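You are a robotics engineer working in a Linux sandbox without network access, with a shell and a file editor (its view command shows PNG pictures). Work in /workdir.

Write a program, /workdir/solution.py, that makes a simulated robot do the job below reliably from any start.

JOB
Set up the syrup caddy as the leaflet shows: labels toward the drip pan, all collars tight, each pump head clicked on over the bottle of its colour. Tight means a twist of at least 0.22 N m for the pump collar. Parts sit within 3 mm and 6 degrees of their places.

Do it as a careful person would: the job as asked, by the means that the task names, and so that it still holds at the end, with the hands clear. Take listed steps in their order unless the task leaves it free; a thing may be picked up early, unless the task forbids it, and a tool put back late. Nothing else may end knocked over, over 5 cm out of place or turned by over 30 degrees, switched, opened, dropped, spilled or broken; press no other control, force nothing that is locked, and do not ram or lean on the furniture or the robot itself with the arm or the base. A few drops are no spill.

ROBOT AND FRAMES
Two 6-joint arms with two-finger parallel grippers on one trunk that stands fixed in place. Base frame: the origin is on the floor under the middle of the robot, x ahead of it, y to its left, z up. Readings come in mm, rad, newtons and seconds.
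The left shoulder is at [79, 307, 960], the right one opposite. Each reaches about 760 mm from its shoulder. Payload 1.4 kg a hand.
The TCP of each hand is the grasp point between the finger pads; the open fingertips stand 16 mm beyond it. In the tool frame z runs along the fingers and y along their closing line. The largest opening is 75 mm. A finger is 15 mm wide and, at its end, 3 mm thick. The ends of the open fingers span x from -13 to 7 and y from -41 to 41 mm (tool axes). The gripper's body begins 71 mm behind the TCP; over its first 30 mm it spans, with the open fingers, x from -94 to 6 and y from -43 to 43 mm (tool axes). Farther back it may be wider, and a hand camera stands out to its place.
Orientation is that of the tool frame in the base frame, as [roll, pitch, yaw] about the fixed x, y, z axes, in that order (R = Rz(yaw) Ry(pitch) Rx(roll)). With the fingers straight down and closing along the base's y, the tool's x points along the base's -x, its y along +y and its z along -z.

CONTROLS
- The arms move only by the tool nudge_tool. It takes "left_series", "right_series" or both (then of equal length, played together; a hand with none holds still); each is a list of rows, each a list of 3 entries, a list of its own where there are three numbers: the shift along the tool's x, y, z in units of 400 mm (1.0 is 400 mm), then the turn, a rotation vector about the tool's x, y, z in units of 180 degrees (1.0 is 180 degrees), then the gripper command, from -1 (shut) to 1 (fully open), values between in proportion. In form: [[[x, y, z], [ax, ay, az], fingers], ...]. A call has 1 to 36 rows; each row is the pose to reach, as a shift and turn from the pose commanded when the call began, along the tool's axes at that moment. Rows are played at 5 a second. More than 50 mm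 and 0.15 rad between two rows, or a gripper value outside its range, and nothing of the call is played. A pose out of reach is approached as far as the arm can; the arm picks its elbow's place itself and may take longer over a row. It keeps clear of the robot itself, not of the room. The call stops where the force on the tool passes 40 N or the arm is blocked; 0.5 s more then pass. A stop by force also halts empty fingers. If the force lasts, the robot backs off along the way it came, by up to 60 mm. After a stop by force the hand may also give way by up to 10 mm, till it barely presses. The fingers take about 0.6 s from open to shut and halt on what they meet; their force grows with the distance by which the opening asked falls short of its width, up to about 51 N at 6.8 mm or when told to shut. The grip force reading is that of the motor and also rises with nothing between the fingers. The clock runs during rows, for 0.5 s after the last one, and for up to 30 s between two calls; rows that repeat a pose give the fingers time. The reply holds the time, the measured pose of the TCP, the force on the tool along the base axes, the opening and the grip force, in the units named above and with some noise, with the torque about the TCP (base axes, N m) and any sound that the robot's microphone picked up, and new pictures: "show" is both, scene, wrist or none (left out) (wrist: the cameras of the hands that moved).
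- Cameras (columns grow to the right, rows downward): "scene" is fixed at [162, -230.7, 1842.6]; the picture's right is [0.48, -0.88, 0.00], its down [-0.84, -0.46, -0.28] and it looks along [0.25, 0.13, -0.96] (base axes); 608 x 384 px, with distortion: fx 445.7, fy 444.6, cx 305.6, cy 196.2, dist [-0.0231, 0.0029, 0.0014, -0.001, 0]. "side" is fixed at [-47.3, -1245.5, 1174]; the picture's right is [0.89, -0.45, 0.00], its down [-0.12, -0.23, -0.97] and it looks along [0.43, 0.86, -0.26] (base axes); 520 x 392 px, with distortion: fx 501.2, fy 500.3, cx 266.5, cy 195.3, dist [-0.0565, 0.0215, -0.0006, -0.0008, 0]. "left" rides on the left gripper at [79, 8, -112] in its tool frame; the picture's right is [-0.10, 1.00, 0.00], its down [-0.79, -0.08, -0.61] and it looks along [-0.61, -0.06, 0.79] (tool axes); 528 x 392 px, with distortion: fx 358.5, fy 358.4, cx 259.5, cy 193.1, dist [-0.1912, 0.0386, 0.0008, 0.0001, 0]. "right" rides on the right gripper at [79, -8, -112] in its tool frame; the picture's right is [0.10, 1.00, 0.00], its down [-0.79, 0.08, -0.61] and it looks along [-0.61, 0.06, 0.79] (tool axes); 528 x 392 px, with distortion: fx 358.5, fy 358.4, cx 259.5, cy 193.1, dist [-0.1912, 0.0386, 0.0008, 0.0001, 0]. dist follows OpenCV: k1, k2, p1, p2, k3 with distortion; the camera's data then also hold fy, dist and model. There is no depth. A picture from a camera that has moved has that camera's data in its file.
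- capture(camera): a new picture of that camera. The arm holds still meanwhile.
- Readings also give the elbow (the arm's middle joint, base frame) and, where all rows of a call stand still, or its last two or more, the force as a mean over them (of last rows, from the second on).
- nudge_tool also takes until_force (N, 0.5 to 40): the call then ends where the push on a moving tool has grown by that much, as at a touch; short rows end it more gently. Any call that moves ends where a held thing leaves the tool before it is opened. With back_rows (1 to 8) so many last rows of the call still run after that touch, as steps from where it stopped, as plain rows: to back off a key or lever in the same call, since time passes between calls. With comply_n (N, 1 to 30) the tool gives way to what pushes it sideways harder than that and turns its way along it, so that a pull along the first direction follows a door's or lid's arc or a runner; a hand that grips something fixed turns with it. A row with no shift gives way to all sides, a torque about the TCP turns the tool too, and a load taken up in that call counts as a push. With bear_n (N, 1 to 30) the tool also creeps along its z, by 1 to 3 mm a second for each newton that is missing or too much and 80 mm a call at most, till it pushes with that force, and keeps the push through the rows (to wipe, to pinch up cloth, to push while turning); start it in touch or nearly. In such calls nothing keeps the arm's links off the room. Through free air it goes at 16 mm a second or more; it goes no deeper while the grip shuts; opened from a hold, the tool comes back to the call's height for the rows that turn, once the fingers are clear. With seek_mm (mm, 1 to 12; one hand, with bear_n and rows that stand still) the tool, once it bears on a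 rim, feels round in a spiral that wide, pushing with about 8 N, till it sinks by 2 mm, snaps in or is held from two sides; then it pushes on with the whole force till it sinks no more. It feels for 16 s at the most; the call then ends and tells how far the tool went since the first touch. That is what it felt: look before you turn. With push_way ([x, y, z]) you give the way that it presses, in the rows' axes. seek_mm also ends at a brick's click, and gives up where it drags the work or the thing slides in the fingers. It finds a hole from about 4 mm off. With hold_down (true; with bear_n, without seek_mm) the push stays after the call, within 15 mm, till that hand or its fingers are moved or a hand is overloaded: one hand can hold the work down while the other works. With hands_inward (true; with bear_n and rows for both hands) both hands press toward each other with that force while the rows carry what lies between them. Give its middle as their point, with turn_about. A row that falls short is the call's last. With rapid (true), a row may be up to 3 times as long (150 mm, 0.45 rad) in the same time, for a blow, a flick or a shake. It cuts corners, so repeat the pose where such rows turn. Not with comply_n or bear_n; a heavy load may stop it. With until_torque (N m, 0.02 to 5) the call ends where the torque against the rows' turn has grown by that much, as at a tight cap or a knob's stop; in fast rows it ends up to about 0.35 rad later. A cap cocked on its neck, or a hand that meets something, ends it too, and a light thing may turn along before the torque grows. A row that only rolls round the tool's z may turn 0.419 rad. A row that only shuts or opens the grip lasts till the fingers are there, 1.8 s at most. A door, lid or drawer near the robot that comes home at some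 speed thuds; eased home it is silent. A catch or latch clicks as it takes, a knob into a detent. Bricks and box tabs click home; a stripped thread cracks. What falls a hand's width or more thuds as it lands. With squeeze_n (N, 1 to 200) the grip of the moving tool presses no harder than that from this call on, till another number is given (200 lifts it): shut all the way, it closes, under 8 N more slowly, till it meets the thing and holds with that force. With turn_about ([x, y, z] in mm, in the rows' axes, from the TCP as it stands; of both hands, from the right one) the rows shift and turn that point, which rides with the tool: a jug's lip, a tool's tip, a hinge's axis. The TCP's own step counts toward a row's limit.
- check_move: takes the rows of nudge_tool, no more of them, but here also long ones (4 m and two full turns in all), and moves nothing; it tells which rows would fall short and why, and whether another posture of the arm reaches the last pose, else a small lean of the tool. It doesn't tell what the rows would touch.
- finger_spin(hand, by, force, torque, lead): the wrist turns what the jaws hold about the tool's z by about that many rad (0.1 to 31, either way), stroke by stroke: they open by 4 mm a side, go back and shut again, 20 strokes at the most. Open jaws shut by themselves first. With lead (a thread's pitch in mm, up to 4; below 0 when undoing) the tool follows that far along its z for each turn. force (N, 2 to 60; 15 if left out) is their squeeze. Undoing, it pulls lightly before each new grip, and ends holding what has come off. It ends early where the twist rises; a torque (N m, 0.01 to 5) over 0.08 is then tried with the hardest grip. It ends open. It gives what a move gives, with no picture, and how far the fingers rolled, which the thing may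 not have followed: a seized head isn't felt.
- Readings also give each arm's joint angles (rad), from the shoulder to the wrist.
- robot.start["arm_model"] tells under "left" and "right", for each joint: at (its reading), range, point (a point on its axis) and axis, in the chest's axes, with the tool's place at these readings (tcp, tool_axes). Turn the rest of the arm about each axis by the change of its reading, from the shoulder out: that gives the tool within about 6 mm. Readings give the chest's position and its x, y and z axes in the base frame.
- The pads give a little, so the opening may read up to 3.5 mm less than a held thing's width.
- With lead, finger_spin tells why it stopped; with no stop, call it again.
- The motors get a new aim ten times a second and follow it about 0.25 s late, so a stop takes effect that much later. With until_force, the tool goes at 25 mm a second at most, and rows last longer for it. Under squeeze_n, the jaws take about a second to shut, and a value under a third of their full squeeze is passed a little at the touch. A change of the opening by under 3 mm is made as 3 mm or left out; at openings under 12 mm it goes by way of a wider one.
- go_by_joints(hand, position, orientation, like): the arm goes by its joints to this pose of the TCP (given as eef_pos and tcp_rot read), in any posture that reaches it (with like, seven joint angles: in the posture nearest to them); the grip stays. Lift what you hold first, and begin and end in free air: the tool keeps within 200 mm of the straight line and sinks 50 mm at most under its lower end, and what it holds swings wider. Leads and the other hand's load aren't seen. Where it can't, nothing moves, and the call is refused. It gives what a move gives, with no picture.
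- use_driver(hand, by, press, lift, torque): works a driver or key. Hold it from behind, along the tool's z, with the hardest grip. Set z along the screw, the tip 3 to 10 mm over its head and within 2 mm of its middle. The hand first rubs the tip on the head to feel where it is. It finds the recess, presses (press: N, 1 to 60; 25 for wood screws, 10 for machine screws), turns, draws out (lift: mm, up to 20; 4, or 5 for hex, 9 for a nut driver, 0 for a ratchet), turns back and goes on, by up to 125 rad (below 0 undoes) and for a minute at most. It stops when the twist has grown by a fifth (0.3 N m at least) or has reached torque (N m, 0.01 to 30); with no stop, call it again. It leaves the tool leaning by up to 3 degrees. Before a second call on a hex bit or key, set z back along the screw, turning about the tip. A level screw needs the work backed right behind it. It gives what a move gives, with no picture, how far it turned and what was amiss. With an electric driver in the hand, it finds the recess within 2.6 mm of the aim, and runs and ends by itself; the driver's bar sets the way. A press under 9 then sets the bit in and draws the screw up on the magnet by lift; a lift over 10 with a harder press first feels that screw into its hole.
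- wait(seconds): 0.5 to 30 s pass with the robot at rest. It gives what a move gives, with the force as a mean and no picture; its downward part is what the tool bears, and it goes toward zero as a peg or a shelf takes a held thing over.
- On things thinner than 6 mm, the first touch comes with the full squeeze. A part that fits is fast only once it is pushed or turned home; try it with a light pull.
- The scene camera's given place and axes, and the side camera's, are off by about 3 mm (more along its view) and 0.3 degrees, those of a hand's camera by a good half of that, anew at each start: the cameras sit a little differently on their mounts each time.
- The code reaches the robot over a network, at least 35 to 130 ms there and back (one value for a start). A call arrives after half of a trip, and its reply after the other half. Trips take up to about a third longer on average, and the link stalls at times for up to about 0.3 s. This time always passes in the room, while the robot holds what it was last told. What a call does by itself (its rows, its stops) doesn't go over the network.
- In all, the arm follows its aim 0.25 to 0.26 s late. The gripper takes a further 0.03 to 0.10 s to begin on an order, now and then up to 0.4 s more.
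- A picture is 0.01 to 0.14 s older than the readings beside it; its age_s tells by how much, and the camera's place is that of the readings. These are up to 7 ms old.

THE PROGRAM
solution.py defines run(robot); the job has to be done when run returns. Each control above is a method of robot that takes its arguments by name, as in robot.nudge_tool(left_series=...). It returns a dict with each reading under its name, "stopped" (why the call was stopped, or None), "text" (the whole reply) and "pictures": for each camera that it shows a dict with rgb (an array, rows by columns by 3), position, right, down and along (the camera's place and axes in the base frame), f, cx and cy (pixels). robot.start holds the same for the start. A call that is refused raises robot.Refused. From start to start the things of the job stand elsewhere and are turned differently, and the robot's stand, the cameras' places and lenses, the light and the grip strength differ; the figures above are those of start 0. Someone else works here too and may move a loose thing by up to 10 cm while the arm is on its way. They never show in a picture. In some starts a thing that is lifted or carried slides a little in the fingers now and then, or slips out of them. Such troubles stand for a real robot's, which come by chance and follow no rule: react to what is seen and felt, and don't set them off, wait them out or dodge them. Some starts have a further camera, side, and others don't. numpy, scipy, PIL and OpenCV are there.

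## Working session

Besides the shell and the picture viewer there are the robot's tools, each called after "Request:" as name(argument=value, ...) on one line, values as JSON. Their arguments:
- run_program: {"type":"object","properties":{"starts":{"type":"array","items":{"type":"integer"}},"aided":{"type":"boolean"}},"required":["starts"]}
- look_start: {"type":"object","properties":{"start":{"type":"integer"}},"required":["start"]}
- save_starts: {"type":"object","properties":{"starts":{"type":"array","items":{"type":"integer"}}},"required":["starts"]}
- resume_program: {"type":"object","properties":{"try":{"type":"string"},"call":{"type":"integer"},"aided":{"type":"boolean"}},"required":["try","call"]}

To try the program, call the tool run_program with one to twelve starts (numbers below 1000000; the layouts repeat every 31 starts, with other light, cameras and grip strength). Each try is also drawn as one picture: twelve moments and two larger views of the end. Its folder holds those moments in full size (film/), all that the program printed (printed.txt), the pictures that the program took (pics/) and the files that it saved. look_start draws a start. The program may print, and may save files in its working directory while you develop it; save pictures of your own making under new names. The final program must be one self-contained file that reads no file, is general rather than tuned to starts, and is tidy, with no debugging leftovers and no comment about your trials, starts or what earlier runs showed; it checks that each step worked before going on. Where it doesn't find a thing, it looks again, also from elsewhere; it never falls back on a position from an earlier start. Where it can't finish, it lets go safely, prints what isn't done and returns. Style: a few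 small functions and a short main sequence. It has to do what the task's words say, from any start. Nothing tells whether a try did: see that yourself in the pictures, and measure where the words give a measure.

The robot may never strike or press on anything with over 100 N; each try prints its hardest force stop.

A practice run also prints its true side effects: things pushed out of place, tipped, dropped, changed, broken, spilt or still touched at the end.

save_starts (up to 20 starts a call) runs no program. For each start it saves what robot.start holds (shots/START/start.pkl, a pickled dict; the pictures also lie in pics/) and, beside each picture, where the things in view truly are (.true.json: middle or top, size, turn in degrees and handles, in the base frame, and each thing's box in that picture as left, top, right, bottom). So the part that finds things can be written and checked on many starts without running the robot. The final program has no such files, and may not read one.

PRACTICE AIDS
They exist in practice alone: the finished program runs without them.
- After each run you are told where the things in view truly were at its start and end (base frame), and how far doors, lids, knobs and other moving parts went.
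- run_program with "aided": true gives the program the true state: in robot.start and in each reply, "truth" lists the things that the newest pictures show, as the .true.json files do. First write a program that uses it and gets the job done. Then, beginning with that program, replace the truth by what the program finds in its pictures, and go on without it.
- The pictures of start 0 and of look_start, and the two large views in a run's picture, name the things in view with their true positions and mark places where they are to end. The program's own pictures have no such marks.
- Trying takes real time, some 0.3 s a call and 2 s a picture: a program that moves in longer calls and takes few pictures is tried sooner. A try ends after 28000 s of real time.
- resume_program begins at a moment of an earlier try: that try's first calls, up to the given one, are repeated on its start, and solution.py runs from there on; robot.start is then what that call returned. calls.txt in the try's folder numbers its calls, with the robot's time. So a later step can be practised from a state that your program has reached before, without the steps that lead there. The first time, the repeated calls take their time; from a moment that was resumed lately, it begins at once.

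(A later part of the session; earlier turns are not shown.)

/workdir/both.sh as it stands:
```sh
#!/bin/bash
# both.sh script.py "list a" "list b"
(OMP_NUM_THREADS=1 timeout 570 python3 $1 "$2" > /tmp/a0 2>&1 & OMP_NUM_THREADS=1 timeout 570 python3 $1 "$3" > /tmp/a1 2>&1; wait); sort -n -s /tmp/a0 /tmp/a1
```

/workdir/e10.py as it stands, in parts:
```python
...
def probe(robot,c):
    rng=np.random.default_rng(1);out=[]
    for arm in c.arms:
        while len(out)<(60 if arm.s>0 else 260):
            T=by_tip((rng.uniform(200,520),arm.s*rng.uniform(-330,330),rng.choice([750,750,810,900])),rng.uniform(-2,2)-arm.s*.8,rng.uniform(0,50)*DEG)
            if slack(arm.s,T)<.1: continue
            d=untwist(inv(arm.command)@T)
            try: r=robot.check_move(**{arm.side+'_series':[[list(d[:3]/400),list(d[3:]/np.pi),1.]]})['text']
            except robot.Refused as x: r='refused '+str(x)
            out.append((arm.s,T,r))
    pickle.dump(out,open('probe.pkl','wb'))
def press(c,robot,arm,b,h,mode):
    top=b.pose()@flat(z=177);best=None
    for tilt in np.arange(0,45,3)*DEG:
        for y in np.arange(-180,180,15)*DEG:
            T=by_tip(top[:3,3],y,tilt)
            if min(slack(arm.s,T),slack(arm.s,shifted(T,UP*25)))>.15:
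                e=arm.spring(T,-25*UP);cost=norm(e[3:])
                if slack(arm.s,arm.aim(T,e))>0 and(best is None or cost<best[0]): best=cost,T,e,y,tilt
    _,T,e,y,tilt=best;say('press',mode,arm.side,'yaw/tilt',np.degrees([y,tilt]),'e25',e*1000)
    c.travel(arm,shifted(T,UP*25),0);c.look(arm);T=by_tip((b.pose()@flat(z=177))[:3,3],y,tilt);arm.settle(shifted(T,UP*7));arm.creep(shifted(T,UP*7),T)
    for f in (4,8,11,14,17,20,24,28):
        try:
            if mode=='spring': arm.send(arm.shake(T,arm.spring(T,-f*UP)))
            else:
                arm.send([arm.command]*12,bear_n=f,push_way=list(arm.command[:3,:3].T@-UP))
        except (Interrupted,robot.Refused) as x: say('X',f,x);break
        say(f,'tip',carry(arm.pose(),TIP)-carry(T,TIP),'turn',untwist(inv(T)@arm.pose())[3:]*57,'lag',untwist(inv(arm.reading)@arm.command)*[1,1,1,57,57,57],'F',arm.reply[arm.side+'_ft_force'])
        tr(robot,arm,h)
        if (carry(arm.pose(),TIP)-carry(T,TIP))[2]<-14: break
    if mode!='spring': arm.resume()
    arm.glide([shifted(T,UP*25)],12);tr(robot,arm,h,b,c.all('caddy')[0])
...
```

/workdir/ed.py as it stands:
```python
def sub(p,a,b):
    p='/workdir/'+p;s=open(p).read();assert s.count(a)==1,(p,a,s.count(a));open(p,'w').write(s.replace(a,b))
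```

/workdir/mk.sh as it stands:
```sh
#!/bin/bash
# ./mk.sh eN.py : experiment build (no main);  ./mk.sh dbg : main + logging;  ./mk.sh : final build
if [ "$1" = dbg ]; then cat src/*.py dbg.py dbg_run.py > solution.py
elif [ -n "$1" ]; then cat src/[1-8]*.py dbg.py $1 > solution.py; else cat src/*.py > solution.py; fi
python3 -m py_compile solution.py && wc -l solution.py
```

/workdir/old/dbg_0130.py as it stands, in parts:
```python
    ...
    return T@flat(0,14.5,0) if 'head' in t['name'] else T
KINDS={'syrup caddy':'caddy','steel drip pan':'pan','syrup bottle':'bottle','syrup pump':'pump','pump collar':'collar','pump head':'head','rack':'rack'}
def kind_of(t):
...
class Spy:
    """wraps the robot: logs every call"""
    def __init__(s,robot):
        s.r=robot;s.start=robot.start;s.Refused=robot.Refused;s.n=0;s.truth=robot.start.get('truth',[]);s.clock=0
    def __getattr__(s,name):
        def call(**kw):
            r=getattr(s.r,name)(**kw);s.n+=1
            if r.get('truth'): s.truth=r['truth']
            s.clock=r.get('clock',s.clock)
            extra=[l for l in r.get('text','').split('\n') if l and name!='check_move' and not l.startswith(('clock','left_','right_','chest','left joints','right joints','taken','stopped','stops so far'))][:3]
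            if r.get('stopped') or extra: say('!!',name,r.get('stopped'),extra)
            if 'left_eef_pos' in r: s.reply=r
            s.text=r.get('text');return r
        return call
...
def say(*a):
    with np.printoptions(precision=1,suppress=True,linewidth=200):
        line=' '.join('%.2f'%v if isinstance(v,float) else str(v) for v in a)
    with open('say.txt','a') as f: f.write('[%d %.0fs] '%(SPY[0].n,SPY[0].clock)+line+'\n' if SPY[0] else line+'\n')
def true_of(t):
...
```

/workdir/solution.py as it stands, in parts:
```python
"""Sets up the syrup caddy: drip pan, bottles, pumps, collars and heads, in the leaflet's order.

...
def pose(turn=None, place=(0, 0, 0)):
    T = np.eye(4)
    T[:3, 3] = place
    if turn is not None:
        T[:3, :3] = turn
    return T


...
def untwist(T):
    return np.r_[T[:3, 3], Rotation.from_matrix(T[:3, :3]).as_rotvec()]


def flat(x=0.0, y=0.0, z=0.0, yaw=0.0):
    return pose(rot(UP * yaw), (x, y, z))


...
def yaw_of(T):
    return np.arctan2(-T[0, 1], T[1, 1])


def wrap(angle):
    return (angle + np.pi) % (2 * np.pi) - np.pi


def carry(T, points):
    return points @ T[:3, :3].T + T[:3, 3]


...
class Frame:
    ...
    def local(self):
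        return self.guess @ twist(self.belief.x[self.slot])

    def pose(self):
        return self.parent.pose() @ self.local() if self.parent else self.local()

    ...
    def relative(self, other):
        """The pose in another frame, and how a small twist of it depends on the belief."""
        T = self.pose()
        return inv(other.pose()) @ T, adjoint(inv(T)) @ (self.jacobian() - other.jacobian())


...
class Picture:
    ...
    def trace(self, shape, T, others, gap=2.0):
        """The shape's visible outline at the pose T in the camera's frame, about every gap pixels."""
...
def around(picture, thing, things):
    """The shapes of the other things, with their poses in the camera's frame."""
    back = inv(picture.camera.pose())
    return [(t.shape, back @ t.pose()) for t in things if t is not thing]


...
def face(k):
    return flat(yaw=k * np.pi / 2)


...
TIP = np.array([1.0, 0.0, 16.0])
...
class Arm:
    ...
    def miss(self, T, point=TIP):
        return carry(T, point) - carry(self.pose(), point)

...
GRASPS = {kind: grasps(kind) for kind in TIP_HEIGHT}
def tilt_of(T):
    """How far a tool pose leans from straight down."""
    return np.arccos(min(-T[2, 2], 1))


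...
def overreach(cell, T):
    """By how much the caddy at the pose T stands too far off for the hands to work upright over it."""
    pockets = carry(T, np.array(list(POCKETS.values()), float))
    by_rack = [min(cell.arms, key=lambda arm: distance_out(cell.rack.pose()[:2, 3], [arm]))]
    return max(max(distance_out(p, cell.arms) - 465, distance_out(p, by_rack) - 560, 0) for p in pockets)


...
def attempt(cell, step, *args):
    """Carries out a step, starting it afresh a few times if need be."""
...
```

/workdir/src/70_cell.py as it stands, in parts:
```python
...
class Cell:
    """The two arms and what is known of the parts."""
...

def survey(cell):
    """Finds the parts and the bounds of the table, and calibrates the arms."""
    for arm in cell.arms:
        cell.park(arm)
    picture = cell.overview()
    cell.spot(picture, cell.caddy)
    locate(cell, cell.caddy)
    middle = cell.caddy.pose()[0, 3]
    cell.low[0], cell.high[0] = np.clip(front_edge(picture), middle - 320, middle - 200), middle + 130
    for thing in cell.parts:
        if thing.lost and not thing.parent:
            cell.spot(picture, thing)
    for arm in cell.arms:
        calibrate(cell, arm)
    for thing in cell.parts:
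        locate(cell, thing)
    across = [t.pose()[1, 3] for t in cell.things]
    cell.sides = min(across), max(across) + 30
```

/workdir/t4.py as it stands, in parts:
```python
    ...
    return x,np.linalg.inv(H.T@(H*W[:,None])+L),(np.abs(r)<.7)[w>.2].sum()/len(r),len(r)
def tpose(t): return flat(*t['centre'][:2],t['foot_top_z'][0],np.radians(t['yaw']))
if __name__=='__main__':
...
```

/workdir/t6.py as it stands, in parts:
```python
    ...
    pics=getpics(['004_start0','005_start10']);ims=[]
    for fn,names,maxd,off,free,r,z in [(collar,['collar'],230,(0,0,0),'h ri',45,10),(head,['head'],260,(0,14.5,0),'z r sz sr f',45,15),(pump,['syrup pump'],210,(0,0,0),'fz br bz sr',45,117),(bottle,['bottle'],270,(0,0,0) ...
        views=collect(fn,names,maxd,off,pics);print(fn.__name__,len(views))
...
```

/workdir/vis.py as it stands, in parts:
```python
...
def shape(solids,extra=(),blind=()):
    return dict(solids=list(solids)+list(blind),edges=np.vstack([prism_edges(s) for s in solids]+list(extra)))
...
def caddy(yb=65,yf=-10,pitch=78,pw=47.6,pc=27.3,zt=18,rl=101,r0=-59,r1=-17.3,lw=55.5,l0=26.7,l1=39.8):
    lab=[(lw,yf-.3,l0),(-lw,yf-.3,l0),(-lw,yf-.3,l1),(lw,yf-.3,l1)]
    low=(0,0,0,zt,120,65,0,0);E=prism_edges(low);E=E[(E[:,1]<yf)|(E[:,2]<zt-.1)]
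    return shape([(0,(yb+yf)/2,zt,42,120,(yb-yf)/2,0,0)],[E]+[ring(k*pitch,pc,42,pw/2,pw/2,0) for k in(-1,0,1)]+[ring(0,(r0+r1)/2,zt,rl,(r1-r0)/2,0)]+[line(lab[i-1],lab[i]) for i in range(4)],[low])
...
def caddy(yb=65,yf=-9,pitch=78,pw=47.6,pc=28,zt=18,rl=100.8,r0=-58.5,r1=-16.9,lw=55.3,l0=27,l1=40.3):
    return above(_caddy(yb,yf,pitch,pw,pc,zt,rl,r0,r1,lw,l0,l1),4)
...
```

```bash
cd /workdir && cat > dbg.py <<'E'
import pickle,os,time,traceback
def tpose(t):
    T=flat(*t['centre'][:2],t['foot_top_z'][0],np.radians(t['yaw']))
    return T@flat(0,14.5,0) if 'head' in t['name'] else T
KINDS={'syrup caddy':'caddy','steel drip pan':'pan','syrup bottle':'bottle','syrup pump':'pump','pump collar':'collar','pump head':'head','rack':'rack'}
def kind_of(t):
    for k,v in KINDS.items():
        if t['name'].endswith(k): return v,(t['name'].split()[0] if v in('bottle','head') else None)
    return None,None
def overlay(pic,things,k=1):
    im=cv2.resize(np.ascontiguousarray(pic.data['rgb'][...,::-1]),None,fx=k,fy=k,interpolation=cv2.INTER_CUBIC)
    im[cv2.resize(pic.clear,None,fx=k,fy=k,interpolation=cv2.INTER_NEAREST)==0]//=2
    back=inv(pic.camera.pose())
    for t in things:
        uv=pic.trace(t.shape,back@t.pose(),around(pic,t,things),3)[0]
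        for u,v in uv: cv2.circle(im,(int((u+.5)*k),int((v+.5)*k)),0,(0,255,0),-1)
        if len(uv) and t.agreement is not None: cv2.putText(im,'%.2f'%t.agreement,tuple(int(a) for a in uv.mean(0)*k),0,.4,(0,255,255),1)
    return im
class Spy:
    """wraps the robot: logs every call"""
    def __init__(s,robot):
        s.r=robot;s.start=robot.start;s.Refused=robot.Refused;s.n=0;s.truth=robot.start.get('truth',[]);s.clock=0
    def __getattr__(s,name):
        def call(**kw):
            r=getattr(s.r,name)(**kw);s.n+=1
            if r.get('truth'): s.truth=r['truth']
            s.clock=r.get('clock',s.clock)
            extra=[l for l in r.get('text','').split('\n') if l and name!='check_move' and not l.startswith(('clock','left_','right_','chest','left joints','right joints','taken','stopped','stops so far'))][:3]
            if r.get('stopped') or extra: say('!!',name,r.get('stopped'),extra)
            if 'left_eef_pos' in r: s.reply=r
            s.text=r.get('text');return r
        return call
SPY=[None];T0=time.time()
def say(*a):
    with np.printoptions(precision=1,suppress=True,linewidth=200):
        line=' '.join('%.2f'%v if isinstance(v,(float,np.floating)) else str(v) for v in a)
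    with open('say.txt','a') as f: f.write('[%d %.0fs] '%(SPY[0].n,SPY[0].clock)+line+'\n' if SPY[0] else line+'\n')
def true_of(t):
    c=[x for x in SPY[0].truth if kind_of(x)==(t.kind,t.colour) and 'size' in x]
    if not c or t.lost: return None
    m=carry(t.pose(),np.array([0,-14.5*(t.kind=='head'),{'pump':67}.get(t.kind,t.shape.middle[2])]));x=min(c,key=lambda x:norm(x['centre']-m))
    return x,m
def brief(t):
    if t.lost: return t.name+' LOST'
    r=true_of(t);q='%s q=%s'%(t.name,'-' if t.agreement is None else '%.2f'%t.agreement)
    if r is None: return q
    x,m=r;T=t.pose();dy='' if t.kind in('pump','collar') else ' dyaw %.1f'%((np.degrees(yaw_of(T))-x['yaw']+45)%90-45 if t.kind!='head' else np.degrees(wrap(yaw_of(T)-np.radians(x['yaw']))))
    return q+' true%s z%d yaw%d tilt%s e-t%s%s'%(np.array(x['centre'],int),x['foot_top_z'][0],x['yaw'],x['tilt'],(m-x['centre']).round(1),dy)
def snapshot(c,camera,arm=None):
    return dict(side=arm and arm.side,opening=arm and arm.opening,tool=arm and arm.pose(),cam=camera.pose(),mount=camera.local(),table=camera.table,low=c.low.copy(),high=c.high.copy(),
      things=[(t.kind,t.colour,t.pose(),bool(arm) and t is arm.held,t.agreement,(lambda G:G@c.belief.P@G.T)(t.relative(camera)[1])) for t in c.things])
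def state(arm):
    r=SPY[0].reply;s=arm.side
    with np.printoptions(precision=1,suppress=True): return 'tip%s lag%s F%s M%s w%.1f'%(carry(arm.pose(),TIP),carry(arm.command,TIP)-carry(arm.reading,TIP),r[s+'_ft_force'],r[s+'_moment'],arm.opening)
E
cat > dbg_run.py <<'E'

CELL=[None];AIM=[None];FIT=[None];LAST=[None]
def hook(name,before=None,after=None,owner=None):
    f=getattr(owner,name) if owner else globals()[name]
    def g(*a,**k):
        if before: before(*a,**k)
        r=f(*a,**k)
        if after: after(r,*a,**k)
        return r
    g.__name__=name
    if owner: setattr(owner,name,g)
    else: globals()[name]=g
def rel():
    f=FIT[0];return (untwist(inv(f.seat())@f.thing.pose())*[1,1,1,57.3,57.3,57.3]).round(1)
def flush():
    if LAST[0]:
        n,pic,arm,pre=LAST[0];LAST[0]=None;c=CELL[0]
        pickle.dump(dict(pre=pre,post=snapshot(c,pic.camera,arm),data=pic.data,truth=SPY[0].truth),open('o/%04d.pkl'%n,'wb'))
        cv2.imwrite('o/%04d.jpg'%n,overlay(pic,c.things,2),[1,85])
def took(pic,arm):
    c=CELL[0];LAST[0]=SPY[0].n,pic,arm,snapshot(c,pic.camera,arm)
def looked(r,c,arm):
    flush();t=arm.held or AIM[0]
    if t: say('  look',brief(t),'| caddy',c.caddy.agreement,*(['rel',rel()] if FIT[0] and arm.held else []),*([t.faces] if t.kind=='bottle' else []))
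def listing(*a):
    flush()
    for t in CELL[0].parts: say('    ',brief(t),*([t.faces] if t.kind=='bottle' else []))
def install_hooks():
    hook('__init__',None,lambda r,c,robot:CELL.__setitem__(0,c),Cell)
    hook('picture',None,took,Arm);hook('overview',None,lambda pic,c:took(pic,None),Cell);hook('look',None,looked,Cell)
    hook('send',lambda *a,**k:flush(),None,Arm)
    hook('find',None,lambda r,pic,t,o,centre,half:say('  find',t.name,r[0],None if r[1] is None else r[1][:2,3],'was',None if t.lost else t.pose()[:2,3],t.agreement) if SPY[0].clock>15 or r[0]<1.1 else 0)
    hook('calibrate',lambda c,a:listing() if a.s>0 else 0,lambda r,c,a:say('cal',a.side,c.belief.x[a.zero]*1000,[round(float(t.agreement),2) for t in c.things if t.agreement is not None]))
    hook('survey',None,lambda r,c:(listing(),say('bounds',c.low,c.high,c.sides)))
    hook('attempt',lambda c,step,*a:say('==',step.__name__,*a,'real %d cpu %d'%(time.time()-T0,time.process_time())))
    hook('reach_for',lambda c,arm,t,*a:(AIM.__setitem__(0,t),FIT.__setitem__(0,None)),lambda r,c,arm,t,target,o:say('  reached miss',arm.miss(target())))
    hook('pick',lambda c,t,m:say('pick',t.name,m.arm.side,'tilt',round(np.degrees(tilt_of(GRASPS[t.kind][m.grip]))),'cost',m.cost,'to',m.end[:3,3].round()),lambda r,c,t,m:say('  picked w',m.arm.opening))
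    hook('set_down',lambda *a:FIT.__setitem__(0,None))
    hook('carry_out',lambda f:FIT.__setitem__(0,f),lambda r,f:say('  fitted',rel(),state(f.arm)),Fitting)
    hook('line_up',None,lambda r,f,*a:say('  lined',rel()),Fitting)
    hook('height',None,lambda r,f:say('   h',rel()),Fitting)
    hook('bear',None,lambda r,a,f:say('  bear',f,rel(),state(a)),Arm)
    hook('follow',None,lambda r,a,path,forces=0,**k:say('   f',np.array(forces) if np.ndim(forces)==1 else '',rel() if FIT[0] and a.held else '',state(a)) if np.ndim(forces)==1 else say('   tw',state(a)) if len(path)==1 and a.grip==-1 and not a.held else 0,Arm)
    hook('drag',lambda c,g:say('drag',(g-c.caddy.pose())[:2,3]),lambda r,c,g:say('  dragged, off',(g-c.caddy.pose())[:2,3],'over',float(overreach(c,c.caddy.pose()))))
    hook('strokes',None,lambda r,*a:say('strokes',r[0].side,np.degrees([r[1],r[2][0],r[2][-1]])))
    hook('front_face',None,lambda r,c,b:say('front',r,b.faces,'label yaw',np.degrees(yaw_of(b.pose()@face(r))),brief(b)))
    hook('__init__',lambda e,*a:say('XX',*a),None,Failed)
real_run=run
def run(robot):
    os.makedirs('o',exist_ok=True);SPY[0]=Spy(robot);install_hooks()
    try:
        real_run(SPY[0]);SPY[0].capture(camera='scene');listing()
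    except Exception: say(traceback.format_exc());raise
E
python3 - <<'E'
from ed import sub
sub('src/70_cell.py','''def survey(cell):''','''def survey(cell):''')
E
./mk.sh dbg; cp solution.py /tmp/full.py; cat >> solution.py <<'E'
def real_run(robot):
    cell=Cell(robot);attempt(cell,survey)
E
./both.sh fake.py "range(12,31,2)" "range(13,31,2)"
```

```text
1799 solution.py
12 979s 96p cpu15 pa:r15 he:l15 v DRAG[-120  -40] over5 o bo:l25 bo:l15 v bo:l35 bo:l25 v bo:r35 pu:r25 pu:r25 pu:r30 co:l25 co:r20 co:r20 Tr15/169 Tr15/199 Tr15/200 he:l10 v he:r15 he:r15 he:l15 v he:r15
13 967s 96p cpu12 DRAG[-45 -20] over12 pa:r15 DRAG[-15   0] over0 bo:r30 bo:l20 v bo:r20 o bo:r35 pu:r25 pu:r25 pu:r30 co:r30 co:l10 v co:r20 co:l30 Tr15/200 Tr15/199 Tr15/170 he:r15 he:l30 v he:r15 he:l15 v he:r15
14 1094s 111p cpu20 pa:l20 v co:l10 v DRAG[-150    0] over0 pa:l20 bo:l50 v bo:l20 bo:l20 v bo:r30 bo:l20 v bo:r30 pu:r25 pu:r25 pu:r30 co:r20 co:l15 v co:r20 co:r25 Tr15/169 Tr15/199 Tr15/200 he:l10 v he:r15 he:l25 v he:r15 he:l10 v he:r15
15 1070s 111p cpu17 pa:r20 v DRAG[-135  -40] over0 pa:r15 bo:l50 v bo:r20 bo:l20 v bo:r20 bo:l25 v bo:r15 pu:r25 pu:r25 pu:r30 co:l10 v co:r20 co:l15 v co:r20 co:l10 v co:r20 Tr15/190 Tr10/210 Tr10/210 he:r15 he:l15 v he:r15 he:l30 v he:r15
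16 891s 84p cpu13 pa:r10 DRAG[-60  20] over3 bo:r35 o bo:l20 v bo:r20 bo:r20 pu:r30 pu:r30 pu:r35 co:r30 co:r20 co:r30 Tr15/170 Tr10/190 Tr15/170 he:l35 v he:r15 he:r15 he:r15
17 892s 87p cpu11 pa:r15 DRAG[-90   0] over0 bo:l35 bo:l25 v bo:r20 bo:l20 v bo:r20 pu:r25 pu:r25 pu:r30 co:l30 co:l10 v co:r20 co:r30 Tr10/210 Tr15/199 Tr15/200 he:r15 he:r15 he:r15
18 958s 92p cpu16 pa:r15 he:l15 v DRAG[-150    0] over0 bo:l25 o bo:l30 bo:l20 v bo:r25 pu:r25 pu:r25 pu:r25 co:l20 co:l30 co:r30 Tr10/190 Tr15/200 Tr15/199 he:r15 he:l15 v he:r15 he:l10 v he:r15
19 927s 91p cpu11 pa:r15 DRAG[-90 -40] over15 bo:l35 bo:l30 v bo:r25 bo:r25 pu:r30 pu:r25 pu:r30 co:r30 co:r20 co:l25(6) v co:r20 Tr15/150 Tr15/199 Tr15/200 he:l15 v he:r15 he:r15 he:l20 v he:r15
20 25s 4p cpu3 !put_pan: there is no room for the pan !put_pan: there is no room for the pan !put_pan: there is no room for the pan !put_pan: there is no room for the pan !put_pan: there is no room for the pan _ _ _ _ _ _ _ _ _ _ _ _ _ _ _ _ _
21 1013s 100p cpu13 pa:r15 v DRAG[-75 -60] over3 pa:r15 bo:l25 v bo:r10 bo:l20 v bo:r15 o bo:l30 pu:r25 pu:r25 pu:r30 co:r30 co:r20 co:l30 Tr15/200 Tr15/199 Tr15/160 he:l40 v he:r15 he:l30 v he:r15 he:l15 v he:r15
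22 1211s 160p cpu53 pa:r20 he:l15 v DRAG[-150   20] over3 bo:l20 o bo:l20 bo:l35 pu:r30 pu:r25 pu:r25 co:l20 co:l25 co:r20 Tl15/169 Tr10/200 Tr15/210 he:l15 he:l15 v he:r15 he:l10(32) v he:l10(32) v he:l10(32) v he:l10(32) v !put_head: no good grip was found for the blue head he:l10(32) v he:l10(32) v he:l10(32) v he:l10(32) v !put_head: no good grip was found for the blue head he:l10(32) v he:l10(32) v he:l10(32) v he:l10(32) v !put_head: no good grip was found for the blue head he:l10(32) v he:l10(32) v he:l10(32) v he:l10(32) v !put_head: no good grip was found for the blue head he:l10(32) v he:l10(32) v he:l10(32) v he:l10(32) v !put_head: no good grip was found for the blue head _
23 920s 91p cpu12 pa:r15 DRAG[-120    0] over0 bo:r25 bo:l20 v bo:r25 bo:l20 v bo:r25 pu:r25 pu:r25 pu:r25 co:r20 co:r15 co:r15 Tr10/210 Tr15/199 Tr15/200 he:l10 v he:r15 he:r15 he:l10 v he:r15
24 946s 93p cpu14 pa:r10 DRAG[-15   0] over0 o bo:l15 v bo:r30 o bo:l15 v bo:r30 bo:r25 pu:r25 pu:r25 pu:r25 co:r20 co:r20 co:r20 Tr15/170 Tr15/200 Tr15/200 he:l15 v he:r15 he:r10 v he:r15 he:r15
25 980s 96p cpu14 pa:r20 DRAG[-150    0] over0 bo:r35 bo:l35 v bo:r25 o bo:l35 v bo:r20 pu:r25 pu:r25 pu:r25 co:r25 co:r30 co:l20 v co:r20 Tr15/180 Tr15/200 Tr15/200 he:l15 v he:r15 he:l15 v he:r15 he:r15
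26 1080s 113p cpu18 pa:r30 he:l15 v co:l25 v co:l10 v DRAG[-150  -80] over4 o bo:l45 v o bo:r20 v bo:r25 o bo:l20 v bo:l20 bo:l45 v bo:r25 pu:r35 pu:r30 pu:r30 co:l25 co:l20 co:l30 Tl15/180 Tr15/169 Tr15/200 he:l15 he:r25 v he:r15 he:l25 v he:r15
27 1004s 100p cpu14 pa:r15 DRAG[-60 -40] over0 bo:l25 o bo:l20 v bo:r20 bo:l30 v bo:r20 pu:r25 pu:r25 pu:r25 co:l25 co:l10 v co:r15 co:l15 v co:r15 Tr15/169 Tr15/199 Tr15/200 he:r15 he:l15 v he:r15 he:l15 v he:r15
28 957s 96p cpu13 pa:r10 DRAG[-30   0] over0 bo:r20 o bo:l20 v bo:r20 bo:l20 v bo:r15 pu:r25 pu:r25 pu:r25 co:r25 co:r20 co:r30 Tr10/210 Tr15/199 Tr15/200 he:l15 v he:r15 he:l40 v he:r15 he:l10 v he:r15
29 1017s 103p cpu20 pa:r10 v DRAG[-75 -40] over0 pa:r10 bo:l15 v bo:r20 bo:l20 v bo:r20 bo:l20 v bo:l25 pu:r25 pu:r25 pu:r30 co:l5 v co:r20 co:r15 co:r20 Tr15/210 Tr15/200 Tr10/210 he:l10 v he:r15 he:r15 he:l30 v he:r15
30 907s 86p cpu11 pa:r10 DRAG[-15   0] over0 o bo:r20 o bo:l25 v bo:r15 o bo:r15 pu:r25 pu:r30 pu:r35 co:r15 co:r20 co:r20 Tr15/200 Tr15/200 Tr15/170 he:r15 he:l30 v he:r15 he:r15
```

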